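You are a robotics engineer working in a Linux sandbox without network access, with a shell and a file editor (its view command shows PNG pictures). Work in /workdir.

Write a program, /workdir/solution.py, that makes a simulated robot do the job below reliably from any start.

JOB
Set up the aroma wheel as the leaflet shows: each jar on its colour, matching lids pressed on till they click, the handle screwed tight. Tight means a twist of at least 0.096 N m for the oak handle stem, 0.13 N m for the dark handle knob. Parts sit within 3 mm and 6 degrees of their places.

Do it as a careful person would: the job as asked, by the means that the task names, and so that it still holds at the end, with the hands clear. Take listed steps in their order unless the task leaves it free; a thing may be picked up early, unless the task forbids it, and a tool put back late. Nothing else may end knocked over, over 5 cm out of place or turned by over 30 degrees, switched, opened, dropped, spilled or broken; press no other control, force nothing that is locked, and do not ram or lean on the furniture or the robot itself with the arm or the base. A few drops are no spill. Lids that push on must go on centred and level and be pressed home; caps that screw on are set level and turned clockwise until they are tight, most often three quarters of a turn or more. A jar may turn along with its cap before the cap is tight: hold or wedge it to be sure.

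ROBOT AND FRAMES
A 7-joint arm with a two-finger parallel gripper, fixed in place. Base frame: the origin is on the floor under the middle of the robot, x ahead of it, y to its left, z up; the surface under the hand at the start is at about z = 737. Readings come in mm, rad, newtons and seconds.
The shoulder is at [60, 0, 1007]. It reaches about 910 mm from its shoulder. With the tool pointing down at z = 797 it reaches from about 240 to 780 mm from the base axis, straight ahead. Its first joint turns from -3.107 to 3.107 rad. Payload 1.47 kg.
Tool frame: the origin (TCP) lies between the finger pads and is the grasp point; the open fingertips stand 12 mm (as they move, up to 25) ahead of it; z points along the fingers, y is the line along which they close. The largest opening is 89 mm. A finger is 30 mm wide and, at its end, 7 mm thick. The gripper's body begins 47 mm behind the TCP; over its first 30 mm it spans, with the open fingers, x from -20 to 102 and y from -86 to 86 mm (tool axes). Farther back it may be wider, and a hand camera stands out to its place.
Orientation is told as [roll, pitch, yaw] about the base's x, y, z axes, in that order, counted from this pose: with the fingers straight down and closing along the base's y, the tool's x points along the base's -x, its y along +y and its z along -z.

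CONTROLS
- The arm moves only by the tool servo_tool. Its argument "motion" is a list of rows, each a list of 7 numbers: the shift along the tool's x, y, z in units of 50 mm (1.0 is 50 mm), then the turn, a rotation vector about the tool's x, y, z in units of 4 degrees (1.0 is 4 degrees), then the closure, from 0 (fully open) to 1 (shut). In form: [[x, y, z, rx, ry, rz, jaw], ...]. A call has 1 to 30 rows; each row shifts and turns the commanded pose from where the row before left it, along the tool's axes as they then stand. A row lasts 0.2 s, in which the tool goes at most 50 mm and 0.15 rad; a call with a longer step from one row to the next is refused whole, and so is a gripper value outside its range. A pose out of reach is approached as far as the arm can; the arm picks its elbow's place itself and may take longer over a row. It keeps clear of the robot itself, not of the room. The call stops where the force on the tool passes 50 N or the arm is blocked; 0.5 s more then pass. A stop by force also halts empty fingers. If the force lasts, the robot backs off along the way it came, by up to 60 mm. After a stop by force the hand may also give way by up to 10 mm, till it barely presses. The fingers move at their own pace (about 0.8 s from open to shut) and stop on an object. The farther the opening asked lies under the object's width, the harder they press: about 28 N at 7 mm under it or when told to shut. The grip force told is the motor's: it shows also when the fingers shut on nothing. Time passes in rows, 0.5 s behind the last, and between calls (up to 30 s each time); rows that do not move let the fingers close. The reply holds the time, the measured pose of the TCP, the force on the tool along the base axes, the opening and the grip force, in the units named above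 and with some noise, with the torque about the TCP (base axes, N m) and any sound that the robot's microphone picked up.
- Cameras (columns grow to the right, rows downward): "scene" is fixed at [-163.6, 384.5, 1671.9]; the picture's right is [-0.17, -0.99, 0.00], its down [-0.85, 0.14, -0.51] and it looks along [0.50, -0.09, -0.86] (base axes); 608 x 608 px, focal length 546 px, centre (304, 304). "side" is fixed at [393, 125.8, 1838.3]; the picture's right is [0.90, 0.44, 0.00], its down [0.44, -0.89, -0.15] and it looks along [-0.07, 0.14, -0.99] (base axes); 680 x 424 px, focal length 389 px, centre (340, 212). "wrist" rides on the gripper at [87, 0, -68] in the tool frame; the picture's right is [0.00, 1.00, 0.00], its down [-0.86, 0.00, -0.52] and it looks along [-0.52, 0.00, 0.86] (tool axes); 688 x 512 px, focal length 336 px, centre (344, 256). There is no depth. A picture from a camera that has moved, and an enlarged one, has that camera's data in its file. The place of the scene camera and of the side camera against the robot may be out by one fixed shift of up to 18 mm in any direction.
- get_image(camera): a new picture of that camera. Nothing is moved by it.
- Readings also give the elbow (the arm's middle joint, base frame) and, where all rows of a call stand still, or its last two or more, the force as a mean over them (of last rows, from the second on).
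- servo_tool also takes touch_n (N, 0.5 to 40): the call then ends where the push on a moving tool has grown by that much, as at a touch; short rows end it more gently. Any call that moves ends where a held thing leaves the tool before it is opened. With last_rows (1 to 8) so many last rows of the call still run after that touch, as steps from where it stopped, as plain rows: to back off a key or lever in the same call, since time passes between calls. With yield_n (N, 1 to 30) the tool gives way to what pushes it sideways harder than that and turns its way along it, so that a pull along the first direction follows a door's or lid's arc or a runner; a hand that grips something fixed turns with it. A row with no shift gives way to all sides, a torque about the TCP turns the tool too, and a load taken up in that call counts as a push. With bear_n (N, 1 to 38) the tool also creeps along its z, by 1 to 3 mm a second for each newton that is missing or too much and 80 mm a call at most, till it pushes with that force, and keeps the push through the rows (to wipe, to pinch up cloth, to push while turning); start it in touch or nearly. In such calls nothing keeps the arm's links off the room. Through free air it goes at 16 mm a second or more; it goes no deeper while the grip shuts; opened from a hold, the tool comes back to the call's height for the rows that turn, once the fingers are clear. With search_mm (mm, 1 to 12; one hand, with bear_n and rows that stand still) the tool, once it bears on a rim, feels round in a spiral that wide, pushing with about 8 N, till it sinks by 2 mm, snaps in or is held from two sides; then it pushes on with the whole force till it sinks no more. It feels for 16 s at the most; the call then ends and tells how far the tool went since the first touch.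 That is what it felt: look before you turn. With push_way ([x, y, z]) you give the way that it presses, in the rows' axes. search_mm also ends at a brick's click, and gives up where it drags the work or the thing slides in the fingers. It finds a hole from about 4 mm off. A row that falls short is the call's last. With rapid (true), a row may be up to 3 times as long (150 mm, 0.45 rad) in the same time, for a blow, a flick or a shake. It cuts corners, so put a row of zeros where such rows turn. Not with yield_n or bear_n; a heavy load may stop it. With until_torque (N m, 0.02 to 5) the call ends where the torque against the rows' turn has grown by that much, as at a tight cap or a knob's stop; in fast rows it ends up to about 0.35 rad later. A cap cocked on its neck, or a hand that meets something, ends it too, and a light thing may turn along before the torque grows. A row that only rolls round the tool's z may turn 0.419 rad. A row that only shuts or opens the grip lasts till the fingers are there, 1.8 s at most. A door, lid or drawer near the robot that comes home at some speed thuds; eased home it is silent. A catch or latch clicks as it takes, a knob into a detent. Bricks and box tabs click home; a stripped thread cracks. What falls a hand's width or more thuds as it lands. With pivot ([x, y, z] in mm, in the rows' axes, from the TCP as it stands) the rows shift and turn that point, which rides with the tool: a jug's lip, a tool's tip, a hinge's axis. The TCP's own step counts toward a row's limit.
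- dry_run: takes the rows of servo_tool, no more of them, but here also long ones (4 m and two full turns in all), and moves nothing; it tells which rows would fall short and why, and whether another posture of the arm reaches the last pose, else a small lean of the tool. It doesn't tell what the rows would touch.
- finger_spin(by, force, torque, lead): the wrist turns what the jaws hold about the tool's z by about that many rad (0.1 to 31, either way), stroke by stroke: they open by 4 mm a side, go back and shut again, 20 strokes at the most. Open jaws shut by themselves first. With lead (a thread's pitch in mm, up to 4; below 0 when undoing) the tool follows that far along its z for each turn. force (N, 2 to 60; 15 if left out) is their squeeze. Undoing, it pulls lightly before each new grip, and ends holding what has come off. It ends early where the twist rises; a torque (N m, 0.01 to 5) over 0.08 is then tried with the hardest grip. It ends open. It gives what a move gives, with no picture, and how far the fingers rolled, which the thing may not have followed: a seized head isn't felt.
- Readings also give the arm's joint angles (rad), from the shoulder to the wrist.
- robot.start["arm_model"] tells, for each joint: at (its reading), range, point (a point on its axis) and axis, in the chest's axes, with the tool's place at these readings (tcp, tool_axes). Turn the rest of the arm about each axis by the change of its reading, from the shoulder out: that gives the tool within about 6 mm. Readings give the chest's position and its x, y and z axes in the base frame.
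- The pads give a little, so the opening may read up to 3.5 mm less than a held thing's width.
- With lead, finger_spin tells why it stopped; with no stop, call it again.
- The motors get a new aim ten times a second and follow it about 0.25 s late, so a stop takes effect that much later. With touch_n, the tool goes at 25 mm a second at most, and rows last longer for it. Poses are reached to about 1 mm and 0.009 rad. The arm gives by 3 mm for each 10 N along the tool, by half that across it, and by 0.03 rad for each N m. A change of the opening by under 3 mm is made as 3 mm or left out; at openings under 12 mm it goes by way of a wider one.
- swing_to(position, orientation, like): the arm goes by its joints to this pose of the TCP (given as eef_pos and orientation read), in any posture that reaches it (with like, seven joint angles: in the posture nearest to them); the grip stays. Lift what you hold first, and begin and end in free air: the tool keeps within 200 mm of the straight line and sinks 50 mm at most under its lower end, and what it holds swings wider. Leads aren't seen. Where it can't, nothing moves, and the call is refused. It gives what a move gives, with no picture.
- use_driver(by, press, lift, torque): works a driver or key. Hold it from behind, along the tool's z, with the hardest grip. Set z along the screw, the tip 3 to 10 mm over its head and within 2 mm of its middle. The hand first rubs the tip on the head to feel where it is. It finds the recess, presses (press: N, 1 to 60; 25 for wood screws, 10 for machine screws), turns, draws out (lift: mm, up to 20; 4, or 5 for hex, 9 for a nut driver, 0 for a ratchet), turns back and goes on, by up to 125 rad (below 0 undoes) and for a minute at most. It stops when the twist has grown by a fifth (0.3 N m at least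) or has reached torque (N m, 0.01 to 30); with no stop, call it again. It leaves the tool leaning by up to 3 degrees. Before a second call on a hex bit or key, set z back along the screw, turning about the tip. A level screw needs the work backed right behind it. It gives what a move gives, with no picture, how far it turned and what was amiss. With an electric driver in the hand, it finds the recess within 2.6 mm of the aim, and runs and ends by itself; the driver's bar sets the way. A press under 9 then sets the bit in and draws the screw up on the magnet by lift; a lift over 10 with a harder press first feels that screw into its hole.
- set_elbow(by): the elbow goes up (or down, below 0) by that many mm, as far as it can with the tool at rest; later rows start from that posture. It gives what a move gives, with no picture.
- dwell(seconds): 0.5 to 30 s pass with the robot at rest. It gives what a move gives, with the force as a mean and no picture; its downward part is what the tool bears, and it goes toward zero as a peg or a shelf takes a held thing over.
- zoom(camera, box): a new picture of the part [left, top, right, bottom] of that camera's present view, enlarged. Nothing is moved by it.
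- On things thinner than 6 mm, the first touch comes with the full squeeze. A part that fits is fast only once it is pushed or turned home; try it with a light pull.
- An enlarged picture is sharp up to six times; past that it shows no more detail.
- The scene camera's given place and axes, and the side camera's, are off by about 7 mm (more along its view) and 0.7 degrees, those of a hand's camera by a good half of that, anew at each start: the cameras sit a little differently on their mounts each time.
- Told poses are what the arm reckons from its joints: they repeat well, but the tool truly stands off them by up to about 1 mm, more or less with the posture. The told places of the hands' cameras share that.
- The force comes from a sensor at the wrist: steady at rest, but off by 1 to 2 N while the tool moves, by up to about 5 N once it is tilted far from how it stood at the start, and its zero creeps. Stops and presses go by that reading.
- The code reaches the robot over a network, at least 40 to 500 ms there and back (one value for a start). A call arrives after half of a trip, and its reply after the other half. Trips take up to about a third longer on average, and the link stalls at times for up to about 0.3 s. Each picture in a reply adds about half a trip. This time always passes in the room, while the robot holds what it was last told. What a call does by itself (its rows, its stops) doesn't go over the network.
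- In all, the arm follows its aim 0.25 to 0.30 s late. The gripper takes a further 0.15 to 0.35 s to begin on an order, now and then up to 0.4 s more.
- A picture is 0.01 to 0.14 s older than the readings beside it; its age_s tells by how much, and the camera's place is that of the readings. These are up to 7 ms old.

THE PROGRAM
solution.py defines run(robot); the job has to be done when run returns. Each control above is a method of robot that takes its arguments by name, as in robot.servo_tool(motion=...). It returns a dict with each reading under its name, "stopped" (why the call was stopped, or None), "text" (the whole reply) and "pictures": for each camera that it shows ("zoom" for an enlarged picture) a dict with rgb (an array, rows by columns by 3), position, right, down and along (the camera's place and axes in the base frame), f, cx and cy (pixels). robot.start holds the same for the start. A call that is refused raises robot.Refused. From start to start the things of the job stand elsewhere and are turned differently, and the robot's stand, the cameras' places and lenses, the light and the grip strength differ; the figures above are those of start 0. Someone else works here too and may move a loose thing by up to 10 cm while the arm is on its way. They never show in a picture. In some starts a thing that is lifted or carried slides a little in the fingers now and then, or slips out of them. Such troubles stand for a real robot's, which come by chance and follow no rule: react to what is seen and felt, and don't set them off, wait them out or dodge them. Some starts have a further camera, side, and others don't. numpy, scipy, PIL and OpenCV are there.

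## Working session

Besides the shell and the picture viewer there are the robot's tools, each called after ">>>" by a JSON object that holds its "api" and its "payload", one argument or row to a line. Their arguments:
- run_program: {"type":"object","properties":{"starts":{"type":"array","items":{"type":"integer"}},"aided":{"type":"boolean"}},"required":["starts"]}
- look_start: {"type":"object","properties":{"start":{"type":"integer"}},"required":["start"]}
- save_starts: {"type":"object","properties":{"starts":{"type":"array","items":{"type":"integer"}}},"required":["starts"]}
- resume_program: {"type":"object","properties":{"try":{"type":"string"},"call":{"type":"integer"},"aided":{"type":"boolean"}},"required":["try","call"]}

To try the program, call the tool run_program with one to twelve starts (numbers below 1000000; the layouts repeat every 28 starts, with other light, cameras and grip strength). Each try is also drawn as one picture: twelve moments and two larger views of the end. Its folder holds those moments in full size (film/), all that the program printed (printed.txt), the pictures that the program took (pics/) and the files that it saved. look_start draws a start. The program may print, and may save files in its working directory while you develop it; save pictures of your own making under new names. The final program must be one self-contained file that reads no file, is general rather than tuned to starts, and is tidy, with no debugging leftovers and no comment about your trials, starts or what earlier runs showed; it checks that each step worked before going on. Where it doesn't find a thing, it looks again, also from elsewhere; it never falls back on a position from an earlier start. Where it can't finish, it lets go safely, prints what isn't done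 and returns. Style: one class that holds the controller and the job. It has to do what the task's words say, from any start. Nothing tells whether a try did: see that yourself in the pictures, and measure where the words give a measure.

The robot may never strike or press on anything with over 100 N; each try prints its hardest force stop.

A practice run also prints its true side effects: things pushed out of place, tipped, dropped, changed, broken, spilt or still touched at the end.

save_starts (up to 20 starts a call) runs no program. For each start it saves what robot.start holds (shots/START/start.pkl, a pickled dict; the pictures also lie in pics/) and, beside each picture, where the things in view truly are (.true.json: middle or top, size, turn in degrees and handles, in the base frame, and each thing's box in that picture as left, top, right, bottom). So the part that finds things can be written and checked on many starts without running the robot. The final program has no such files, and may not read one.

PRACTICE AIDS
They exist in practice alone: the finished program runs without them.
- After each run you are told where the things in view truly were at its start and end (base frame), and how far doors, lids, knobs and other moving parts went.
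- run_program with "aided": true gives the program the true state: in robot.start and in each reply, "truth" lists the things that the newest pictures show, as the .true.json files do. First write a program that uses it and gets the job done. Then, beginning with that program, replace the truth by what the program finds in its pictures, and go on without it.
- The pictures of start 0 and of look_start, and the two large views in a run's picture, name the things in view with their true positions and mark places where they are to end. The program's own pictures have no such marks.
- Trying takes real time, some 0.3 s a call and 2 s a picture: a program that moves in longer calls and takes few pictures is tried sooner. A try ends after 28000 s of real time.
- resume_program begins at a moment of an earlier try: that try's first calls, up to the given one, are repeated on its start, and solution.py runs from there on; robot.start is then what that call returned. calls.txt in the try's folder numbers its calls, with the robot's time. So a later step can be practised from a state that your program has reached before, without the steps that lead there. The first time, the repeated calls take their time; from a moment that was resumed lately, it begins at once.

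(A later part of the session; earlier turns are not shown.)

```bash
cd /workdir/dev; cat p5_job.py; cat x3.py; cat build.sh; cat dbg.py
```

```text
    # ------------------------------------------------------------------ taking and putting

    def reach_for(self, part, pose, opening):
        """Puts the open fingers round a loose part after a fresh look at it. Tells whether that worked."""
        position, axes = pose
        hold, foot, axis = self.hold_of(part, position, axes), part.foot, part.axis
        tips = position[2] + (hand_points(round(opening)) @ axes[2]).min()
        above = max(self.table + CRUISE_HEIGHT, foot[2] + height_of(part.kind) * axis[2] + CRUISE_ROOM) - tips
        self.straighten_arm()
        self.ask_opening(opening)
        self.travel(position + UP * above, axes)
        view = self.shoot()
        if not self.is_on_wheel(part) and not self.find_again(part, view):
            return False
        self.take_stock([view])
        if span(part.foot - foot) > 10 or part.axis @ axis < 0.98:
            return False
        axes = turn(turn_between(axis, part.axis)) @ axes
        position = part.foot - axes @ hold.foot
        if self.clearance(position, axes, opening, part) < -1:
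            return False
        self.move(position + UP * (above - 8), axes)
        if part.kind == "collar" and self.feel(position - UP * 10, axes, 4, step=3):
            if self.position[2] < position[2] + 2.5:
                self.rise(GRIP_LEVELS["collar"])
                return True
        elif not self.feel(position, axes, 6, step=5) or self.position[2] < position[2] + 2.5:
            return True
        part.foot = None
        self.move(position + UP * above, axes)
        return False

    def pick(self, part):
        """Takes a loose part and measures how it sits in the fingers."""
        for _ in range(6):
            self.wary |= part.foot is None or part.axis[2] < 0.97
            if part.foot is None:
                self.look_for(part)
            if self.wary and not self.is_on_wheel(part):
                self.inspect(part)
            grasp = self.plan_grasp(part)
            if grasp is None:
                self.make_room(part)
            elif self.reach_for(part, *grasp):
                break
        else:
            raise RuntimeError(f"the fingers did not get round the {part.name}")
        closing = self.aim[1][:, 1]
        width = height_of(part.kind) if abs(closing @ part.axis) > 0.7 else 2 * radius_of(part.kind)
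        self.grip(width - 10)
        if abs(self.opening + 1 - width) > 3.5:
            self.grip(max(width, self.opening) + 14)
            part.foot = None
            raise RuntimeError(f"the fingers missed the {part.name}")
        part.foot = part.foot + closing * (closing @ (self.position - middle_of(part.kind, part.foot, part.axis)))
        self.held = self.hold_of(part, self.position, self.axes)
        foot, axis, agreement = self.fit_resting(self.view_of_held(self.shoot()), part.kind, part.foot, part.axis)
        self.say("gripped", part.name, self.axes.T @ (foot - part.foot), "%.2f" % agreement)  # DEBUG
        if agreement > 0.5:
            part.foot, part.axis = foot, axis
        self.held, part.foot = self.hold_of(part, self.position, self.axes), None

    def make_room(self, part):
        """Moves the nearest loose part away from one that the fingers cannot get round."""
        others = [other for other in self.loose_parts() if other is not part and other.foot is not None]
        for other in sorted(others, key=lambda other: span(other.foot - part.foot)):
            if span(other.foot - part.foot) < 130 and self.plan_grasp(other):
                self.pick(other)
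                self.set_down()
                return
        raise RuntimeError(f"there is no room to take the {part.name}")

    def release(self, gap):
        """Opens by that much and notes where the part is left."""
        part = self.held.part
        part.foot, part.axis = self.held_pose()
        self.held = None
        self.grip(self.opening + gap)

    def set_down(self):
        """Puts the held part on a free spot within easy reach, as upright as the hold allows."""
        part, spots = self.held.part, self.free_spots(self.position)
        pose = next(filter(None, (self.plan_set_down(self.held, spots, attitude) for attitude in (1, 0, -1))), None)
        if pose is None:
            raise RuntimeError(f"there is no room to set the {part.name} down")
        position, axes = pose
        foot, axis = position + axes @ self.held.foot, axes @ self.held.axis
        self.travel(position + UP * 50, axes)
        view = self.shoot()
        self.take_stock([view])
        if self.room(self.body_points(part.kind, foot, axis)).min() < 5:
            raise RuntimeError("the spot is no longer free")
        self.track_held(view)
        righted = turn(turn_between(axes @ self.held.axis, axis)) @ axes
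        if self.clearance(foot - righted @ self.held.foot, righted, self.opening + 20, part) > 0:
            axes = righted
        position = foot - axes @ self.held.foot
        self.move(position + UP * 20, axes)
        if not self.feel(position - UP * 35, axes, 4):
            raise RuntimeError(f"the {part.name} did not meet the table")
        self.say("set down", round(self.position[2] - position[2], 1), axis)  # DEBUG
        self.release(20)
        part.foot, part.axis = foot, axis
        self.rise(25)

    def hangs_true(self):
        """Whether the held part hangs straight enough under the hand to be fitted."""
        tilt, offset = (0.07, 3.0) if self.held.part.kind in TIGHT else (0.14, 8.0)
        return self.held.axis[2] < -np.cos(tilt) and span(self.held.foot) < offset

    def take_upright(self, part):
        """Ends holding the part from straight above, by way of the table if it lay or was too far for that."""
        for _ in range(7):
            self.pick(part)
            if self.hangs_true():
                return
            self.set_down()
        raise RuntimeError(f"the {part.name} would not stand")

    # ------------------------------------------------------------------ fitting

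    def fitting_heading(self, part):
        """Which way the camera points while the part is put in place: away from the handle where it can."""
        home = self.home(part)
        outward = bearing(home - SHOULDER)
        if part.kind in HANDLE_LEVELS:
            return outward
        return outward + np.clip(wrap(bearing(home - self.hub) - outward), 0.1 - ROLL_LIMIT, ROLL_LIMIT - 0.1)

    def fitting_pose(self, part, height):
        """The tool pose that has the held part that high over its place."""
        return self.pose_for(self.held, self.home(part) + UP * height, UP, self.fitting_heading(part))

    def pressing_pose(self, part, height):
        """The tool pose that has the nearly shut fingertips that high over the top of the part in its place."""
        top = self.home(part) + UP * height_of(part.kind)
        return top + UP * (tip_ahead(NARROW_OPENING) + height), hand_axes(self.fitting_heading(part))

    def hover(self, pose_over, part, height):
        """Goes over the part's place and measures the wheel from there. Gives the view."""
        for _ in range(3):
            self.travel(*pose_over(part, height))
            view = self.shoot()
            if self.track_wheel(view):
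                return view
            self.look_for_wheel()
        raise RuntimeError("the wheel was lost from sight")

    def insert(self, part):
        """Lowers the held part into its place, feeling round for the way in where it lands on a rim."""
        entry, rest = ENTRY_DEPTHS[part.kind], FASTENING_DEPTHS[part.kind]
        self.track_held(self.hover(self.fitting_pose, part, entry + min(35, height_of(part.kind) + 10)))
        if not self.hangs_true():
            raise RuntimeError(f"the {part.name} has swung in the fingers")
        for height in (11, 4):
            self.move(*self.fitting_pose(part, entry + height), share=0.7)
        unloaded = self.force[2]
        self.feel(*self.fitting_pose(part, rest - 16), 8)
        self.say("rest", part.name, self.held_pose()[0] - self.home(part) - UP * rest, self.axes.T @ (self.held_pose()[0] - self.home(part)))  # DEBUG
        if self.held_pose()[0][2] - self.home(part)[2] > rest + 2.2:
            self.follow([self.aim] * 3, bear_n=10, search_mm=4)
            self.correct_aim(1.0)
            self.follow([(self.position + UP * max(0.0, self.force[2] - unloaded) / ARM_STIFFNESS, self.axes)])
            self.correct_aim(1.0)
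            self.say("searched", self.held_pose()[0] - self.home(part) - UP * rest)  # DEBUG
        astray = self.held_pose()[0] - self.home(part) - UP * rest
        if not (self.is_holding() and -8 < astray[2] < 3 and span(astray) < 7):
            raise RuntimeError(f"the {part.name} did not go into its place")

    def spin(self, angle, **options):
        """Turns what is between the fingers along its thread, clockwise above zero. Tells whether it got tight."""
        lead = THREAD_PITCH if angle > 0 else -THREAD_PITCH
        stopped = self.read(self.robot.finger_spin(by=angle, force=20, lead=lead, **options))
        self.correct_aim(1.0)
        if self.opening < 3:
            raise RuntimeError("there is nothing between the fingers")
        self.ask_opening(self.opening - 10 if self.is_holding() else self.opening)
        return "torque asked for" in (stopped or "")

    def screw(self, part):
        """Turns the held part till the twist is well over what counts as tight; undoes it where it binds early."""
        expected = FASTENING_DEPTHS[part.kind] / THREAD_PITCH * 2 * np.pi
        turned, tight = 0.0, False
        while not tight and turned < expected + 10:
            tight = self.spin(13.0, torque=TIGHT[part.kind] * TIGHT_MARGIN)
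            turned += max(1.0, self.reply["fingers rolled"])
        self.say("screwed", part.kind, tight, round(turned, 1))  # DEBUG
        if tight and turned > expected / 2:
            self.held = None
            return
        for _ in range(6):
            self.spin(-13.0)
            if self.is_holding():
                break
        raise RuntimeError(f"the {part.name} did not screw on")

    def press(self, part):
        """Presses on the placed part with the fingertips till it is home, which for a lid is till it clicks."""
        self.move(*self.pressing_pose(part, 20))
        self.ask_opening(NARROW_OPENING if part.kind == "collar" else 0)
        self.hover(self.pressing_pose, part, 30)
        self.move(*self.pressing_pose(part, 16))
        (seated, axes), unloaded = self.pressing_pose(part, 0), self.force
        if not self.feel(seated - UP * 9, axes, 5) or self.position[2] < seated[2] - 4:
            part.foot = None
            raise RuntimeError(f"the {part.name} is not at its place")
        touch, hardest = self.position, HARDEST_PRESS if part.kind == "lid" else 10.0
        self.say("touch", part.kind, touch - seated)  # DEBUG
        for _ in range(14):
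            load = self.force - unloaded
            if self.clicked if part.kind == "lid" else self.position[2] < seated[2] + 3:
                self.say("pressed", self.clicked, self.position - seated, load)  # DEBUG
                return
            sideways = (load / 3 + touch - self.position)[:2]
            step = np.r_[sideways, -min(5.0, (hardest + 5 - load[2]) / 3.3)]
            if load[2] > hardest:
                break
            self.follow(self.line(self.aim, (self.aim[0] + step, axes), 2.5))
        part.foot = self.home(part) + UP * (touch[2] - seated[2])
        raise RuntimeError(f"the {part.name} did not go home")

    # ------------------------------------------------------------------ the job

    def fit(self, part):
        self.take_upright(part)
        self.clicked = False
        self.insert(part)
        if part.kind in TIGHT:
            self.screw(part)
        else:
            self.release(9)
            self.press(part)
        part.fitted, part.foot, part.axis = True, self.home(part), UP
        self.rise(max(0.0, self.pressing_pose(part, 20)[0][2] - self.position[2]))

    def recover(self):
        """Gets the hand empty and clear after a step went wrong."""
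        if not self.is_holding():
            self.held = None
        self.rise(40)
        if self.held:
            self.set_down()

    def stand_clear(self):
        """Lets go of anything still held, once it rests on something, and takes the hand away."""
        if self.is_holding():
            self.feel(np.r_[self.position[:2], self.table], self.aim[1], 4)
            self.release(20)
        self.travel(*self.rest_pose())
        self.grip(FULL_OPENING)

    def persist(self, step, *arguments):
        """Tries a step till it works, a few times at the most. Tells whether it did."""
        for attempt in range(8):
            try:
                if attempt or self.held:
                    self.recover()
                step(*arguments)
                return True
            except LookupError as trouble:
                print(f"Giving up: {trouble}")
                break
            except (RuntimeError, ValueError, self.robot.Refused) as trouble:
                print(f"Trying again: {trouble}")
                if self.hard_stops > 2:
                    break
        return False

    def run(self):
        if self.persist(self.survey):
            for part in self.parts:
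                if not self.persist(self.fit, part):
                    break
        self.persist(self.stand_clear)
        missing = [part.name for part in self.parts if not part.fitted]
        print(f"Not fitted: {', '.join(missing)}" if missing else "The aroma wheel is set up.")


# experiment: let go of parts in mid travel
import random
_gt = AromaWheelJob.go_through
def go_through(self, poses, share=0.3):
    if not hasattr(self, 'dropped'): self.dropped = set(); self.seed = int(self.robot.start['eef_pos'][0] * 10)
    h = self.held
    if h and len(poses) > 9 and h.part.name not in self.dropped:
        rng = random.Random(self.seed + self.robot.n)
        if self.hangs_true() or rng.random() < .3:
            self.dropped.add(h.part.name)
            if rng.random() < DROP_SHARE:
                over = [i for i, p in enumerate(poses) if span(p[0] - self.hub) < 135]
                k = over[0] if over and rng.random() < WHEEL_SHARE else rng.randint(2, 8)
                k = min(k, 26); shut = self.closure; self.ask_opening(self.opening + 12); real = self.robot
                class Late:
                    def servo_tool(s, motion):
                        return real.servo_tool(motion=[r[:6] + [shut if i < k else r[6]] for i, r in enumerate(motion)])
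                self.robot = Late(); self.follow(poses[:k + 3]); self.robot = real; self.follow([self.aim])
                self.say('DROP', h.part.name, self.position, round(span(self.position - self.hub)))
                raise RuntimeError('dropped')
    return _gt(self, poses, share)
AromaWheelJob.go_through = go_through
def _run(self):
    self.persist(self.survey)
    for p in self.parts:
        if p.kind == 'lid' and not next(q for q in self.parts if q.kind == 'jar' and q.colour == p.colour).fitted: continue
        if p.kind in ('collar', 'knob') and not self.parts[("collar","knob").index(p.kind)].fitted: continue
        self.persist(self.fit, p)
    self.persist(self.stand_clear)
    print('missing', [p.name for p in self.parts if not p.fitted])
AromaWheelJob.run = _run
DROP_SHARE, WHEEL_SHARE = 0.4, 0.25
#!/bin/bash
cd /workdir/dev
if [ "$1" = final ]; then
  cat p0_head.py p1_motion.py p2_vision.py p3_parts.py p4_plan.py p5_job.py | grep -v '# DEBUG' | sed -e :a -e '/^\n*$/{$d;N;ba' -e '}' > ../solution.py
  printf '\n\ndef run(robot):\n    AromaWheelJob(robot).run()\n' >> ../solution.py
else cat p0_head.py p1_motion.py p2_vision.py p3_parts.py p4_plan.py p5_job.py dbg.py $1 > ../solution.py; fi
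python3 -m py_compile ../solution.py


import pickle, time, traceback, sys
class Spy:
    def __init__(s, robot):
        s._r = robot; s.start = robot.start; s.Refused = robot.Refused; s.n = 0; s.truth = None; s.f = open('trace.txt', 'w')
    def __getattr__(s, name):
        fn = getattr(s._r, name)
        def call(**kw):
            o = fn(**kw); s.n += 1; s.truth = o.get('truth')
            st = [f.name for f in traceback.extract_stack()[:-1] if f.name not in ('follow', 'run', 'w', '<module>', '_run_code', '_run_module_as_main', 'main', '<listcomp>')][-3:]
            skip = ('mean force', 'clock', 'eef_pos', 'orientation', 'contact_force', 'torque', 'width', 'finger_force', 'joint', 'elbow', 'chest', 'taken')
            extra = ' | '.join(l for l in o['text'].split('\n') if not l.startswith(skip) and 'f, cx and cy' not in l)
            extra = extra.split('; the commanded pose now')[0].replace('the force on the tool changed by as much as was asked', 'touch') + ''.join(' | ' + x for x in extra.split('; the commanded pose now')[-1].split(' | ')[1:] if 'commanded pose now' in extra)
            a = {k: (len(v) if k == 'motion' else v) for k, v in kw.items() if k not in ('camera', 'box', 'position', 'orientation', 'like')}
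            vals = [o[k] for k in ('clock', 'eef_pos', 'contact_force', 'torque', 'width', 'finger_force') if k in o]
            if 'joint angles' in o: vals.append([round(o['joint angles'][k], 1) for k in (0, 2, 4, 5, 6)])
            print(s.n, '>'.join(st), name if name != 'servo_tool' else '', ' '.join(f'{k[:5]}={v}' for k, v in a.items()), *[str(v).replace(' ', '') for v in vals], extra, file=s.f, flush=True)
            return o
        return call

def run(robot):
    np.set_printoptions(suppress=True, precision=2, linewidth=200)
    spy = Spy(robot); j = AromaWheelJob(spy); t = time.time(); log = []
    def say(*a): print('  #', *a, file=spy.f, flush=True)
    import builtins
    def pr(*a, **k):
        if not k: say('PRINT', *a); a = (spy.n, j.held.part.name if j.held else '') + tuple(str(x).replace('Trying again: ', '').replace('; the commanded pose is now the measured one', '')[:160] for x in a)
        if k or a[-1] != 'dropped': builtins.print(*a, **k)
    globals()['print'] = pr
    mv = j.make_view; j.say = say
    def make_view(p, h):
        v = mv(p, h); q = dict(p); q.pop('rgb')
        log.append(pickle.dumps(dict(pic=q, hand=h, n=spy.n, truth=spy.truth, state={k: x for k, x in vars(j).items() if k not in ('robot', 'reply') and not callable(x)})))
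        return v
    j.make_view = make_view
    def hook(name, after):
        if not hasattr(j, name): return
        fn = getattr(j, name)
        def w(*a, **k):
            r = fn(*a, **k); after(r, *a); return r
        setattr(j, name, w)
    hook('find_again', lambda r, p, *a: say('find', p.name, r, '%.2f %.2f' % (p.score, p.agree), p.foot, p.axis if p.axis[2] < .9 else '', j.hollow if p.kind == 'lid' and r else ''))
    def rank(p):
        rs = sorted(j.ranking, key=lambda r: -r[0]); out = []
        for r in rs:
            if all(r[2] @ o[2] < .9 for o in out): out.append(r)
        return ' '.join('%.2f/%.2f%s' % r for r in out[:3])
    hook('settle', lambda r, p, *a: say('settle', p.name, p.foot, p.axis, '|', rank(p), j.hollow if p.kind == 'lid' else ''))
    hook('find_on_wheel', lambda r, p, *a: say('onwheel', p.name, r, '%.2f %.2f' % (p.score, p.agree), p.foot, p.axis))
    hook('track_wheel', lambda r, *a: say('wheel', r, j.hub, '%.1f' % np.degrees(j.wheel_yaw), j.wheel_quality))
    hook('calibrate', lambda r, *a: say('calib', r, j.hub, '%.1f' % np.degrees(j.wheel_yaw), j.camera_error[:3], j.camera_error[3:] * 1000))
    try:
        j.run()
    except Exception:
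        say(traceback.format_exc()); print(traceback.format_exc().split('\n')[-2][:200])
    pickle.dump(log, open('log.pkl', 'wb')); print('real s', round(time.time() - t))
```

```bash
cd /workdir; ls runs | tail -30; grep -h -o "stopped[^|]*\|[a-z ]*robot[^|]*" runs/01[2-5]_start*/trace.txt | sed 's/[0-9]\+/N/g' | sort | uniq -c | sort -rn | cut -c1-330 | head -30; grep -h "shares" runs/01[2-5]_start*/trace.txt | cut -c1-150
```

```text
012_start0
012_start1
012_start12
012_start17
012_start3
012_start4
012_start6
012_start7
012_start8
012_start9
013_start16
013_start26
013_start4
013_start7
014_start10
014_start14
014_start16
014_start25
014_start4
014_start7
015_start11
015_start13
015_start15
015_start16
015_start18
015_start20
015_start21
015_start23
015_start24
015_start25
   1175 stopped in row N: touch
    124 stopped in row N: the arm was blocked; the commanded pose is now the measured one
     65  the arm would meet the robot's body; short by N.N mm and N.N rad)
     56 stopped in row N: the held thing left the tool; the commanded pose is now the measured one
     47 stopped: the jaws are shut, and hold nothing
     34 stopped: the twist at the wrist rose to the torque asked for
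     32 stopped in row N: the arm was blocked (hand on something outside); the commanded pose is now the measured one
     12 stopped in row N: it sank and bears again, or is held from two sides; the commanded pose is now the measured one
      4 stopped in row N: the arm was blocked (arm near the robot's body); the commanded pose is now the measured one
      2 stopped in row N: the force on the tool passed its limit at N N (the readings are from after the stop); the commanded pose is now the measured one
      2 stopped in row N: the arm was blocked (forearm on something outside); the commanded pose is now the measured one
      1 stopped: the grip shut on nothing
  # shares [0.93 0.96 0.95 0.96 0.8  0.88 0.91 0.87 0.8  0.89 0.92 0.84]
  # shares [0.91 0.99 0.97 0.98 0.77 0.9  0.96 0.96 0.67 0.93 0.91 0.91]
  # shares [0.59 0.92 0.93 0.98 0.85 0.89 0.91 0.85 0.88 0.94 0.94 0.8 ]
  # shares [0.93 0.98 0.97 0.96 0.79 0.86 0.89 0.84 0.79 0.84 0.89 0.86]
  # shares [0.9  0.99 0.94 0.99 0.88 0.87 0.95 0.91 0.91 0.85 0.93 0.95]
  # shares [0.83 0.65 0.94 0.91 0.44 0.61 0.66 0.7  0.75 0.5  0.65 0.67]
  # shares [0.8  0.72 0.9  0.85 0.81 0.77 0.85 0.77 0.74 0.75 0.78 0.77]
  # shares [0.88 0.78 0.9  0.99 0.86 0.91 0.97 0.93 0.92 0.92 0.95 0.89]
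  # shares [0.98 0.95 0.91 0.99 0.92 0.95 0.95 0.95 0.59 0.96 0.95 0.83]
  # shares [0.95 0.99 0.96 0.95 0.87 0.86 0.95 0.86 0.73 0.91 0.9  0.85]
  # shares [0.96 0.99 0.98 0.96 0.85 0.91 0.94 0.86 0.83 0.9  0.91 0.88]
  # shares [0.98 0.99 0.99 0.98 0.89 0.95 0.95 0.94 0.94 0.87 0.96 0.94]
  # shares [0.97 1.   0.99 0.98 0.9  0.9  0.95 0.92 0.55 0.94 0.94 0.92]
  # shares [0.95 0.58 0.94 0.94 0.65 0.76 0.89 0.78 0.76 0.83 0.88 0.83]
  # shares [0.98 0.94 0.96 0.99 0.91 0.94 0.97 0.96 0.95 0.95 0.98 0.94]
  # shares [0.96 0.98 0.89 0.91 0.8  0.8  0.85 0.82 0.6  0.79 0.86 0.83]
  # shares [0.96 1.   0.97 0.98 0.94 0.98 0.99 0.98 0.92 0.99 0.98 0.97]
  # shares [0.95 0.99 0.98 0.98 0.85 0.95 0.91 0.92 0.94 0.93 0.94 0.94]
  # shares [0.99 1.   0.99 0.99 0.93 0.99 0.96 0.97 0.99 0.96]
  # shares [0.94 0.58 0.93 0.93 0.65 0.79 0.87 0.77 0.78 0.83 0.88 0.87]
  # shares [0.98 1.   0.97 0.97 0.92 0.96 0.97 0.97 0.94 0.92 0.97 0.93]
  # shares [0.77 0.99 0.86 0.97 0.66 0.88 0.92 0.87 0.81 0.88 0.89 0.88 0.79 0.92]
  # shares [0.99 0.99 0.97 0.92 0.91 0.97 1.   0.96 0.88 0.95 0.96 0.95 0.97 0.99]
  # shares [0.92 0.99 0.99 0.91 0.51 0.79 0.89 0.8  0.86 0.76 0.88 0.83 0.95 0.82]
  # shares [0.97 1.   0.99 0.98 0.83 0.96 0.91 0.94 0.92 0.91 0.95 0.95 0.99 0.99]
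  # shares [0.98 1.   0.93 0.87 0.89 0.92 0.97 0.94 0.91 0.9  0.94 0.93 0.96 0.98]
  # shares [0.96 0.99 0.99 0.99 0.88 0.93 0.96 0.95 0.89 0.95 0.95 0.93 0.96 0.97]
  # shares [0.87 0.97 0.96 0.97 0.6  0.84 0.86 0.79 0.85 0.81 0.84 0.85 0.92 0.64]
  # shares [0.89 0.67 0.99 0.95 0.88 0.94 0.95 0.94 0.86 0.9  0.94 0.92 0.44 0.32]
  # shares [0.8  0.62 0.95 0.94 0.75 0.94 0.97 0.94 0.91 0.93 0.94 0.92 0.36 0.34]
  # shares [0.93 0.67 0.98 0.93 0.8  0.94 0.93 0.95 0.88 0.92 0.95 0.89 0.48 0.33]
  # shares [0.82 0.53 0.98 0.93 0.83 0.96 0.97 0.92 0.89 0.92 0.94 0.91 0.43 0.33]
  # shares [0.91 0.43 0.92 0.86 0.89 0.95 0.94 0.94 0.85 0.88 0.93 0.91 0.44 0.34]
  # shares [0.79 0.64 0.98 0.96 0.86 0.93 0.97 0.95 0.84 0.91 0.95 0.93 0.51 0.33]
  # shares [0.96 0.63 0.98 0.92 0.9  0.95 0.95 0.95 0.9  0.88 0.95 0.92 0.46 0.33]
  # shares [0.89 0.44 0.96 0.91 0.81 0.94 0.97 0.94 0.88 0.92 0.93 0.89 0.43 0.31]
  # shares [0.98 0.97 0.94 0.97 0.9  0.9  0.89 0.9  0.95 0.87 0.94 0.9 ]
  # shares [0.98 1.   0.98 0.97 0.92 0.94 0.98 0.98 0.97 0.99 0.93]
```

```bash
cd /workdir; grep -l "dry_run" runs/*/calls.txt 2>/dev/null | head; cat dev/rl.py; cat dev/ed.py; cat dev/tr.sh; cat dev/events.py
```

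```text
runs/004_start5/calls.txt
"""run log loader: R=Run(dir); j,v=R.at(n) gives job state + view for my call number n"""
import sys,pickle,glob,os;sys.path[:0]=['/workdir','/workdir/dev']
from solution import *
np.set_printoptions(suppress=True,precision=2,linewidth=200)
class Run:
    def __init__(s,d):
        if not os.path.isdir(d): d=glob.glob('/workdir/runs/'+d+'*')[0]
        s.d=d;s.log=[pickle.loads(x) for x in pickle.load(open(d+'/log.pkl','rb'))]
        files=[f for f in sorted(glob.glob(d+'/pics/*.png'),key=lambda f:int(os.path.basename(f).split('_')[0])) if not os.path.basename(f).startswith('000')]
        ns={int(l.split()[0]) for l in open(d+'/trace.txt') if ' get_image' in l or ' zoom' in l};es=[e for e in s.log if e['n'] in ns]
        s.e={e['n']:dict(e,file=f) for e,f in zip(es,files[len(files)-len(es):])}
    def at(s,n):
        e=s.e[n];j=AromaWheelJob.__new__(AromaWheelJob);j.bounds=np.array([[0,0,-np.inf]]);j.say=lambda *a:None;j.__dict__.update(pickle.loads(pickle.dumps(e['state'])))
        return j,j.make_view(dict(e['pic'],rgb=cv2.imread(e['file'])[...,::-1]),e['hand'])
def draw(v,j,items,scale=1):
    im=cv2.resize(np.clip(v.rgb[...,::-1]*1.25,0,255).astype(np.uint8),None,fx=scale,fy=scale,interpolation=cv2.INTER_CUBIC)
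    for pts,c in items:
        for p in j.project(v,pts): cv2.circle(im,tuple(np.round((p+.5)*scale-.5).astype(int).tolist()),1,c,-1)
    return im
def tile(ims,cols,w,out='/tmp/m.png'):
    ims=[cv2.resize(i,(w,int(i.shape[0]*w/i.shape[1])),interpolation=cv2.INTER_AREA) for i in ims]
    while len(ims)%cols: ims.append(ims[0][:1]*0)
    rows=[]
    for k in range(0,len(ims),cols):
        h=max(i.shape[0] for i in ims[k:k+cols]);rows.append(np.hstack([np.pad(i,((0,h-i.shape[0]),(0,0),(0,0))) for i in ims[k:k+cols]]))
    cv2.imwrite(out,np.vstack(rows))
if __name__=='__main__':
    R=Run(sys.argv[1]);ims=[]
    for n in sys.argv[4:]:
        im=np.clip(cv2.imread(R.e[int(n)]['file'])*1.25,0,255).astype(np.uint8);cv2.putText(im,n,(4,24),0,.9,(0,0,255),2);ims.append(im)
    tile(ims,int(sys.argv[2]),int(sys.argv[3]))
import re
def sub(p,a,b):
    p='/workdir/dev/'+p;s=open(p).read();assert s.count(a)==1,(s.count(a),a);open(p,'w').write(s.replace(a,b))
def method(p,text):
    """replace the method(s) of that name, or append"""
    p='/workdir/dev/'+p;s=open(p).read();text=text.strip('\n')+'\n\n'
    name=re.search(r'def (\w+)',text).group(1)
    m=re.search(r'(    @staticmethod\n)?    def %s\(.*?\n\n(?=    def |    @|    # -|\Z)'%name,s,re.S)
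    open(p,'w').write(s[:m.start()]+text+s[m.end():] if m else s+text)
def drop(p,name):
    p='/workdir/dev/'+p;s=open(p).read()
    m=re.search(r'(    @staticmethod\n)?    def %s\(.*?\n\n(?=    def |    @|    # -|\Z)'%name,s,re.S)
    open(p,'w').write(s[:m.start()]+s[m.end():])
#!/bin/bash
# tr.sh run from to
awk -v a=$2 -v b=$3 '$1+0>=a && $1!="#" {p=1} $1+0>b && $1!="#" {p=0} p' /workdir/runs/$1/trace.txt | grep -v 'get_image\|zoom' | sed 's/>go_through//; s/motio=/m/; s/; the commanded pose is now the measured one//' | cut -c1-${4:-230}
"""slip-outs and jumps of parts according to the truth"""
import sys; sys.path[:0]=['/workdir/dev']
from rl import *
for d in sorted(glob.glob('/workdir/runs/'+sys.argv[1]+'*')):
    if not os.path.exists(d+'/log.pkl'): continue
    R=Run(d); L=[l for l in open(d+'/trace.txt') if l[0]!=' ']
    ns=sorted(R.e); out=[]
    for l in L:
        if 'left the tool' in l:
            n=int(l.split()[0]); b=max(k for k in ns if k<n); h=R.e[b]['state']['held']
            if h is None: continue
            nm=h.part.name; tn={'jar':'%s jar','lid':'%s jar lid'}.get(h.part.kind,'%s')%h.part.colour
            def tr(k): return next((x for x in R.e[k]['truth'] or [] if x['name']==tn or (h.part.kind=='collar' and 'collar' in x['name']) or (h.part.kind=='jar' and h.part.colour in x['name'] and 'lid' not in x['name'])),None)
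            after=next((tr(k) for k in ns if k>n and tr(k)),None)
            out.append('  slip %d %s %s row %s from %s at %s -> %s'%(n,nm,l.split()[1].split('>')[0],l.split('stopped in row ')[-1][:2],np.round(R.e[b]['state']['position'][:2]),l.split()[4 if 'touch' not in l else 5],(after['centre'],after['tilt']) if after else None))
    last={}
    for k in ns:
        st=R.e[k]['state']
        for x in R.e[k]['truth'] or []:
            if 'centre' not in x: continue
            c=np.array(x['centre']); near=st['held'] is not None and np.linalg.norm(c-st['position'])<60
            if x['name'] in last and not near and not last[x['name']][2] and np.linalg.norm(c-last[x['name']][0])>4:
                out.append('  jump %s %d-%d %s -> %s'%(x['name'],last[x['name']][1],k,last[x['name']][0],c))
            last[x['name']]=(c,k,near)
    print(d.split('/')[-1],len(L)); 
    for o in out: print(o)
```

```bash
cd /workdir; grep -n "robot's body" runs/015_start13/trace.txt | head -3 | cut -c1-420; grep -B3 -A2 "arm near the robot" runs/015_start24/trace.txt | cut -c1-300 | head -30; grep "dry_run" runs/004_start5/calls.txt | cut -c1-300 | head; grep -i -A6 "dry" runs/004_start5/printed.txt | cut -c1-300 | head -40; for d in runs/01[2-5]_start*; do n=$(grep -c "arm was blocked" $d/trace.txt); [ "$n" != 0 ] && echo $d $n; done
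```

```text
41:38 travel>go_through>go_through  motio=16 100.5 [-108.0,329.5,975.5] [1.0,-0.5,-1.0] [0.11,0.17,0.06] 13.7 0.1 [2.3,-0.3,-0.3,0.6,0.2] out of reach, approached as far as the arm can: row 14 (row 14: the arm would meet the robot's body; short by 8.0 mm and 0.017 rad)
70:62 travel>go_through>go_through  motio=16 150.4 [-110.9,330.1,974.6] [1.1,-0.6,-1.2] [0.14,0.19,0.06] 14.9 0.1 [2.3,-0.3,-0.4,0.6,0.3] out of reach, approached as far as the arm can: row 14 (row 14: the arm would meet the robot's body; short by 24.0 mm and 0.07 rad)
71:63 move>go_through>go_through  motio=3 151.2 [-110.6,330.2,974.7] [1.1,-0.6,-1.0] [0.14,0.19,0.06] 14.9 0.2 [2.3,-0.3,-0.4,0.6,0.3] out of reach, approached as far as the arm can: row 1 (row 1: the arm would meet the robot's body; short by 12.0 mm and 0.035 rad)
902 pick>view_of_held>magnify zoom  
  # gripped brass collar [ 0.71 -0.31  0.49] 0.49
903 travel>go_through>go_through  motio=30 1889.6 [218.1,522.6,851.1] [-0.3,0.3,0.1] [-0.04,0.06,-0.06] 42.4 27.2 [2.1,-0.8,-0.3,0.7,1.4] 
904 travel>go_through>go_through  motio=4 1890.7 [217.9,522.7,850.5] [-0.9,0.2,0.1] [-0.02,-0.01,-0.05] 42.4 27.8 [2.1,-0.8,-0.3,0.7,1.5] stops so far: 1 | stopped in row 3: the arm was blocked (arm near the robot's body); the commanded pose is now the measured one
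905 travel>go_through>go_through  motio=8 1893.0 [223.1,522.4,857.1] [0.1,0.5,-0.2] [-0.03,0.05,-0.03] 42.4 27.7 [1.8,-0.5,-0.1,0.7,0.6] stops so far: 1
  # PRINT Trying again: stopped in row 3: the arm was blocked (arm near the robot's body); the commanded pose is now the measured one
906 move>go_through>go_through  motio=4 1894.6 [224.0,522.1,897.5] [-0.4,-0.3,-0.1] [0.04,-0.01,-0.01] 42.4 27.7 [1.8,-0.5,-0.2,0.8,0.6] stops so far: 1
907 travel>go_through>go_through  motio=12 1897.9 [197.1,521.1,830.0] [-0.7,-0.3,0.3] [0.03,0.04,0.0] 42.4 27.2 [2.1,-0.6,-0.5,0.7,1.9] stops so far: 1
--
1430 pick>view_of_held>magnify zoom  
  # gripped brass collar [ 1.23  0.   -0.86] 0.38
1431 travel>go_through>go_through  motio=30 2933.0 [226.4,507.1,845.6] [-1.5,0.4,1.5] [0.1,0.16,-0.06] 42.8 27.4 [2.0,-0.5,-0.7,1.2,2.2] stops so far: 1
1432 travel>go_through>go_through  motio=2 2934.3 [227.7,506.0,844.1] [-1.4,-0.6,0.4] [0.13,0.05,0.02] 42.8 27.5 [2.0,-0.5,-0.7,1.2,2.2] stops so far: 2 | stopped in row 2: the arm was blocked (arm near the robot's body); the commanded pose is now the measured one
1433 travel>go_through>go_through  motio=7 2936.6 [229.4,508.9,854.6] [-1.4,0.2,1.3] [0.1,0.11,-0.05] 42.8 27.8 [1.9,-0.4,-0.7,1.2,1.5] stops so far: 2
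  # PRINT Trying again: stopped in row 2: the arm was blocked (arm near the robot's body); the commanded pose is now the measured one
1434 move>go_through>go_through  motio=4 2938.3 [228.8,509.2,895.9] [-1.3,0.3,1.1] [0.08,0.1,-0.07] 42.8 26.8 [1.9,-0.4,-0.7,1.2,1.5] stops so far: 2
1435 travel>go_through>go_through  motio=15 2942.3 [270.0,489.6,823.5] [-1.2,0.2,2.0] [0.25,0.17,-0.01] 42.8 27.0 [1.9,-0.5,-0.4,1.4,2.3] stops so far: 2
1 0.2 s dry_run
runs/012_start7 2
runs/014_start16 156
runs/015_start24 4
```

```bash
cd /workdir; cat runs/004_start5/printed.txt | cut -c1-400 | head -20; dev/tr.sh 015_start13 1 80 200 | head -70; dev/tr.sh 012_start7 1 3000 250 | grep -B2 -A1 blocked
```

```text
every row is in reach
go [396.3 470.5 921.1] err [0.3 0.4 0.3] [-0.     0.005  0.005] None [1.056, 0.449, -0.265, 1.602, 0.447, 1.196, -1.918] [-0.6, -0.3, 0.3] []
clock: 2.9
eef_pos: [396.6, 470.9, 921.4]
orientation: [-0.003, 0.304, -0.595]
contact_force: [-0.6, -0.3, 0.3]
torque: [0.04, -0.1, -0.03]
width: 88.8
finger_force: 0.0
joint angles: [1.056, 0.449, -0.265, 1.602, 0.447, 1.196, -1.918]
elbow: [156.8, 144.0, 1249.1]
joints allow a turn about the tool's z of: [5.236, -1.222]
chest position: [0.3, -0.2, 1007.1]
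chest axes: [[1.0, 0.0, 0.0], [0.0, 1.0, 0.0], [0.0, 0.0, 1.0]]
taken dict_keys(['stopped', 'text', 'taken', 'pictures'])
go [402.6 471.6 921.1] err [-0.2 -1.  -0.3] [ 0.004 -0.005 -0.001] None [1.47, 0.265, -0.557, 1.997, 0.23, 0.625, -0.157] [0.2, 0.2, 0.0] []
go [403.5 465.3 921.1] err [-0.9  0.7 -0.7] [-0.008 -0.003 -0.004] None [1.761, 0.62, -0.92, 1.618, 0.192, 1.136, 1.517] [0.6, 0.4, -0.3] []
go [483.8 403.3 886.9] err [-0.2  0.3 -0.5] [0.009 0.004 0.001] None [1.155, 0.618, -0.661, 1.552, 0.689, 1.278, 0.951] [-0.4, -0.5, -0.5] []
go [415.6 489.5 841. ] err [ 2.1 -0.4  0.3] [-0.003 -0.002  0.   ] None [1.265, 0.714, -0.445, 1.442, 0.304, 1.161, -0.178] [0.0, -0.3, 0.0] []
3.41 times; it has an f, cx and cy of its own
1 travel>go_through  m13 3.9 [415.0,402.7,984.9] [0.9,-0.7,-0.5] [0.12,0.14,-0.01] 88.8 0.0 [0.9,-0.2,0.4,1.2,-1.7] 
3 travel>go_through  m7 6.5 [394.2,409.2,889.1] [0.0,-0.1,0.0] [0.02,0.0,0.0] 88.8 0.1 [1.1,-0.2,0.1,0.9,-1.6] 
5 travel>go_through  m13 9.9 [420.9,367.1,892.2] [0.2,-0.6,-1.0] [0.14,0.03,0.01] 88.8 0.1 [0.9,-0.2,0.6,0.6,-1.4] 
7 travel>go_through  m12 13.2 [443.9,412.5,889.1] [0.1,0.2,0.0] [-0.03,0.02,0.0] 88.8 0.1 [1.2,-0.4,0.2,1.0,-0.1] 
9 travel>go_through  m18 17.6 [444.8,362.8,888.3] [0.1,-0.1,0.0] [0.01,0.02,0.0] 88.8 0.1 [1.4,-0.7,0.3,1.0,1.3] 
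11 travel>go_through  m18 22.0 [372.5,295.4,1066.5] [0.0,0.1,0.0] [-0.01,0.01,0.0] 13.7 0.1 [1.5,-0.6,-0.1,1.4,0.1] 
12 look_over>look_at>straighten_arm swing_to  23.6 [372.4,295.1,1067.2] [0.1,-0.2,-0.1] [0.04,0.02,0.0] 13.7 0.0 [0.8,-0.0,-0.0,1.4,0.0] 
13 travel>go_through  m16 27.5 [647.3,12.1,1072.9] [-2.0,0.8,0.5] [-0.09,-0.22,-0.06] 13.7 0.1 [0.4,-0.4,0.0,0.7,-0.0] 
15 travel>go_through  m10 30.4 [593.9,240.5,1074.7] [-1.6,0.5,0.2] [-0.07,-0.19,-0.09] 13.7 0.1 [0.6,-0.1,-0.0,0.7,0.0] 
17 travel>go_through  m10 33.2 [458.7,429.3,1074.8] [-1.2,-0.3,-0.4] [0.06,-0.17,-0.06] 13.7 0.0 [0.7,0.1,0.0,0.7,0.0] 
19 travel>go_through  m10 36.0 [259.6,550.8,1073.6] [-0.5,0.1,-0.6] [0.03,-0.07,-0.05] 13.7 0.0 [0.9,0.3,-0.0,0.7,0.0] 
21 travel>go_through  m10 38.9 [29.8,585.4,1074.7] [0.5,-0.7,-1.0] [0.16,0.09,0.02] 13.7 0.1 [1.1,0.5,0.0,0.7,-0.0] 
23 look_over>look_at>straighten_arm swing_to  40.6 [37.6,429.1,1067.2] [0.2,-0.1,-0.1] [0.0,0.03,-0.01] 13.7 0.1 [1.6,0.1,0.0,1.4,-0.0] 
24 travel>go_through  m10 43.3 [122.0,411.3,1074.5] [-0.3,0.0,-0.8] [0.04,-0.04,-0.02] 13.7 0.1 [1.5,-0.0,-0.0,0.8,0.0] 
26 travel>go_through  m12 46.5 [343.4,304.8,1074.8] [-1.3,0.3,-0.1] [-0.03,-0.16,-0.08] 13.7 0.0 [1.1,-0.2,-0.2,0.8,0.2] 
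28 travel>go_through  m12 49.8 [465.9,92.2,1075.9] [-1.8,0.6,0.7] [-0.08,-0.18,-0.07] 13.7 0.0 [0.7,-0.4,-0.4,0.8,0.3] 
30 travel>go_through  m23 55.2 [368.6,233.7,1032.2] [0.5,-0.6,-0.5] [0.1,0.08,0.01] 13.7 0.0 [1.5,-0.8,-0.1,1.2,-1.3] 
32 sweep>look_at>straighten_arm swing_to  57.6 [403.1,259.2,1066.9] [0.1,0.3,0.3] [-0.04,0.02,0.0] 13.7 0.1 [0.6,0.0,0.0,1.4,0.0] 
33 travel>go_through  m14 61.2 [269.5,324.6,1031.9] [-1.2,0.6,0.6] [-0.08,-0.15,-0.01] 13.7 0.1 [0.7,0.4,-0.1,1.2,1.5] 
  # shares [0.99 0.99 0.97 0.92 0.91 0.97 1.   0.96 0.88 0.95 0.96 0.95 0.97 0.99]
  # calib True [419.36 390.75 747.8 ] 318.2 [ 1.39  0.07 -5.34] [ 0.76  3.9  -2.1 ]
  # stock oak stem 0.80 0.74 None [-20.01 558.48 760.1 ] [ 0.93 -0.37  0.  ]
35 travel>go_through  m20 96.1 [189.7,346.4,975.1] [-0.5,-0.2,-0.7] [0.06,-0.07,-0.03] 13.7 0.0 [1.2,0.0,0.0,0.5,-0.0] 
38 travel>go_through  m16 100.5 [-108.0,329.5,975.5] [1.0,-0.5,-1.0] [0.11,0.17,0.06] 13.7 0.1 [2.3,-0.3,-0.3,0.6,0.2] out of reach, approached as far as the arm can: row 14 (row 14: the arm would mee
39 move>go_through  m2 101.9 [-114.1,327.5,975.4] [1.1,-1.1,-0.9] [0.19,0.19,0.04] 13.7 0.1 [2.4,-0.3,-0.4,0.6,0.3] 
42 travel>go_through  m11 105.1 [26.5,511.9,975.5] [0.2,-0.4,-1.0] [0.12,0.04,0.02] 13.7 0.0 [2.3,-0.7,-0.2,0.4,0.2] 
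  # settle oak stem [-20.26 558.73 760.1 ] [ 0.93 -0.37  0.  ] | 2.30/0.81[ 0.93 -0.37  0.  ] 1.78/0.55[-0.93  0.37  0.  ] 0.81/0.21[0. 0. 1.] 
45 pick>reach_for>straighten_arm swing_to  111.5 [31.9,429.1,1077.9] [-0.1,-0.1,0.5] [0.01,0.0,0.0] 13.7 0.0 [1.6,0.0,0.0,1.4,0.0] 
46 travel>go_through  m22 117.0 [28.3,538.1,842.3] [0.9,-0.4,-0.5] [0.07,0.16,0.01] 38.9 0.0 [1.5,0.0,0.4,0.7,1.7] 
  # find oak stem True 0.99 0.77 [-20.2  558.26 760.1 ] [ 0.93 -0.37  0.  ] 
48 move>go_through  m2 118.4 [28.1,537.4,835.2] [0.6,-0.6,-0.5] [0.09,0.11,-0.01] 38.9 0.1 [1.5,0.0,0.4,0.7,1.7] 
49 pick>reach_for>feel  m12 touch=6 121.5 [29.4,537.0,777.4] [0.9,-0.5,-0.4] [0.08,0.14,0.0] 38.9 0.1 [1.5,0.1,0.4,0.6,1.6] 
50 take_upright>pick>grip  m1 123.0 [29.3,537.0,777.2] [0.8,-0.5,-0.3] [0.07,0.13,0.0] 24.5 24.3 [1.5,0.1,0.4,0.6,1.6] 
  # gripped oak stem [ 0.18  0.67 -0.05] 0.80
53 travel>go_through  m21 125.5 [32.2,532.6,855.1] [0.4,-0.4,-0.4] [0.06,0.05,0.01] 14.9 0.1 [1.4,0.2,0.1,0.6,1.8] stopped in row 5: the held thing left the tool
  # PRINT Trying again: stopped in row 5: the held thing left the tool
54 move>go_through  m4 127.0 [32.2,532.5,895.2] [0.4,-0.4,-0.1] [0.07,0.06,0.01] 14.9 0.1 [1.4,0.2,0.1,0.7,1.8] 
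55 travel>go_through  m20 131.6 [135.4,502.7,1085.5] [-0.2,-0.1,-0.9] [0.08,-0.03,-0.01] 14.9 0.1 [1.3,0.1,0.1,0.7,-0.0] 
57 travel>go_through  m10 134.5 [-67.0,492.0,1085.1] [0.4,-0.5,-0.8] [0.12,0.07,0.02] 14.9 0.1 [1.5,0.3,0.1,0.7,-0.1] 
  # stock oak stem 0.72 0.66 None [-49.33 573.84 760.1 ] [ 0.92 -0.4   0.  ]
59 travel>go_through  m13 145.8 [173.0,353.3,975.1] [-0.5,-0.2,-0.9] [0.08,-0.07,-0.02] 14.9 0.0 [1.2,0.0,0.1,0.5,-0.0] 
62 travel>go_through  m16 150.4 [-110.9,330.1,974.6] [1.1,-0.6,-1.2] [0.14,0.19,0.06] 14.9 0.1 [2.3,-0.3,-0.4,0.6,0.3] out of reach, approached as far as the arm can: row 14 (row 14: the arm would mee
63 move>go_through  m3 151.2 [-110.6,330.2,974.7] [1.1,-0.6,-1.0] [0.14,0.19,0.06] 14.9 0.2 [2.3,-0.3,-0.4,0.6,0.3] out of reach, approached as far as the arm can: row 1 (row 1: the arm would meet the
  # PRINT Trying again: the arm did not get to where it was sent
64 move>go_through  m4 152.7 [-110.2,330.3,1015.3] [0.9,-0.5,-1.1] [0.14,0.16,0.05] 14.9 0.1 [2.4,-0.3,-0.4,0.7,0.3] 
65 travel>go_through  m15 156.3 [173.1,352.9,977.0] [-0.5,-0.1,-0.5] [0.04,-0.06,-0.03] 14.9 0.2 [1.8,-0.5,-0.6,0.7,0.5] 
68 look_over>look_at>straighten_arm swing_to  158.5 [191.7,409.6,1077.6] [0.4,0.2,0.3] [-0.02,0.07,0.01] 14.9 0.0 [1.3,-0.0,-0.0,1.4,0.0] 
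69 travel>go_through  m17 163.4 [-118.9,326.7,990.2] [0.9,-0.7,-1.0] [0.15,0.15,0.04] 14.9 0.1 [2.7,-0.6,-0.6,0.8,0.5] out of reach, approached as far as the arm can: row 15 (row 15: the arm would mee
70 move>go_through  m3 164.3 [-118.6,326.9,990.3] [0.8,-0.6,-1.3] [0.15,0.16,0.04] 14.9 0.0 [2.7,-0.6,-0.6,0.8,0.5] out of reach, approached as far as the arm can: row 1 (row 1: the arm would meet the
  # PRINT Trying again: the arm did not get to where it was sent
71 move>go_through  m4 165.7 [-118.3,326.3,1029.8] [0.7,-0.6,-0.9] [0.12,0.14,0.03] 14.9 0.0 [2.7,-0.5,-0.6,0.9,0.5] 
  # PRINT Trying again: it found no way there; nothing moved
72 move>go_through  m3 167.1 [-118.8,326.0,1069.7] [1.0,-0.5,-0.8] [0.11,0.17,0.05] 14.9 0.1 [2.8,-0.5,-0.6,1.0,0.5] 
  # PRINT Trying again: it found no way there; nothing moved
73 move>go_through  m3 168.4 [-118.4,325.5,1109.2] [0.6,-0.5,-1.0] [0.12,0.12,0.03] 14.9 0.1 [2.9,-0.5,-0.6,1.2,0.5] 
  # PRINT Trying again: it found no way there; nothing moved
74 move>go_through  m3 169.8 [-119.2,325.7,1149.3] [0.8,-0.6,-1.1] [0.14,0.16,0.03] 14.9 0.1 [3.0,-0.5,-0.6,1.3,0.5] 
  # PRINT Trying again: it found no way there; nothing moved
75 move>go_through  m4 171.4 [-118.7,324.7,1188.9] [0.9,-0.6,-0.9] [0.12,0.16,0.04] 14.9 0.1 [3.0,-0.5,-0.6,1.4,0.5] 
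  # PRINT Trying again: it found no way there; nothing moved
  # PRINT Trying again: it found no way there; nothing moved
76 move>go_through  m3 172.6 [-118.7,325.7,1214.8] [1.1,-0.3,-0.6] [0.08,0.18,0.06] 14.9 0.1 [3.0,-0.5,-0.5,1.4,0.5] out of reach, approached as far as the arm can: row 2 (row 2: the arm would meet th
  # PRINT Trying again: it found no way there; nothing moved
77 move>go_through  m4 173.6 [-119.1,325.6,1214.8] [0.8,-0.5,-0.7] [0.1,0.14,0.04] 14.9 0.0 [3.0,-0.5,-0.5,1.4,0.5] out of reach, approached as far as the arm can: row 1 (row 1: the arm would meet the
  # PRINT Trying again: it found no way there; nothing moved
78 move>go_through  m4 174.6 [-119.1,325.6,1214.8] [0.9,-0.8,-1.0] [0.15,0.16,0.03] 14.9 0.0 [3.0,-0.5,-0.5,1.4,0.5] out of reach, approached as far as the arm can: row 1 (row 1: the arm would meet th
  # PRINT Trying again: it found no way there; nothing moved
79 move>go_through  m4 175.5 [-119.1,325.6,1214.8] [0.9,-0.7,-0.6] [0.13,0.15,0.04] 14.9 0.0 [3.0,-0.5,-0.5,1.4,0.5] out of reach, approached as far as the arm can: row 1 (row 1: the arm would meet th
  # PRINT Trying again: it found no way there; nothing moved
80 move>go_through  m4 176.5 [-119.1,325.6,1214.8] [0.8,-0.7,-0.7] [0.13,0.14,0.03] 14.9 0.2 [3.0,-0.5,-0.5,1.4,0.5] out of reach, approached as far as the arm can: row 1 (row 1: the arm would meet th
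38 set_down>move  m3 98.2 [465.4,369.2,812.3] [3.1,-0.7,0.6] [-0.13,0.11,0.44] 24.8 25.6 [-1.9,-0.8,0.3,-1.2] the forearm leant on something, up to 12 N
39 take_upright>set_down>feel  m21 touch=4 101.0 [463.6,362.3,823.3] [3.0,-0.6,0.4] [-0.09,0.12,0.42] 24.8 25.0 [-1.9,-0.8,0.3,-1.2] the forearm leant on something, up to 53 N | hardest press of base, trunk or arm so far: 53 N | stops so far: 1 | sto
  # PRINT Trying again: stopped in row 7: the arm was blocked (forearm on something outside)
40 rise>move  m4 102.6 [463.6,362.6,863.2] [2.9,-0.5,0.5] [-0.12,0.11,0.4] 24.8 25.0 [-1.8,-0.8,0.3,-1.2] hardest press of base, trunk or arm so far: 53 N | stops so far: 1
```

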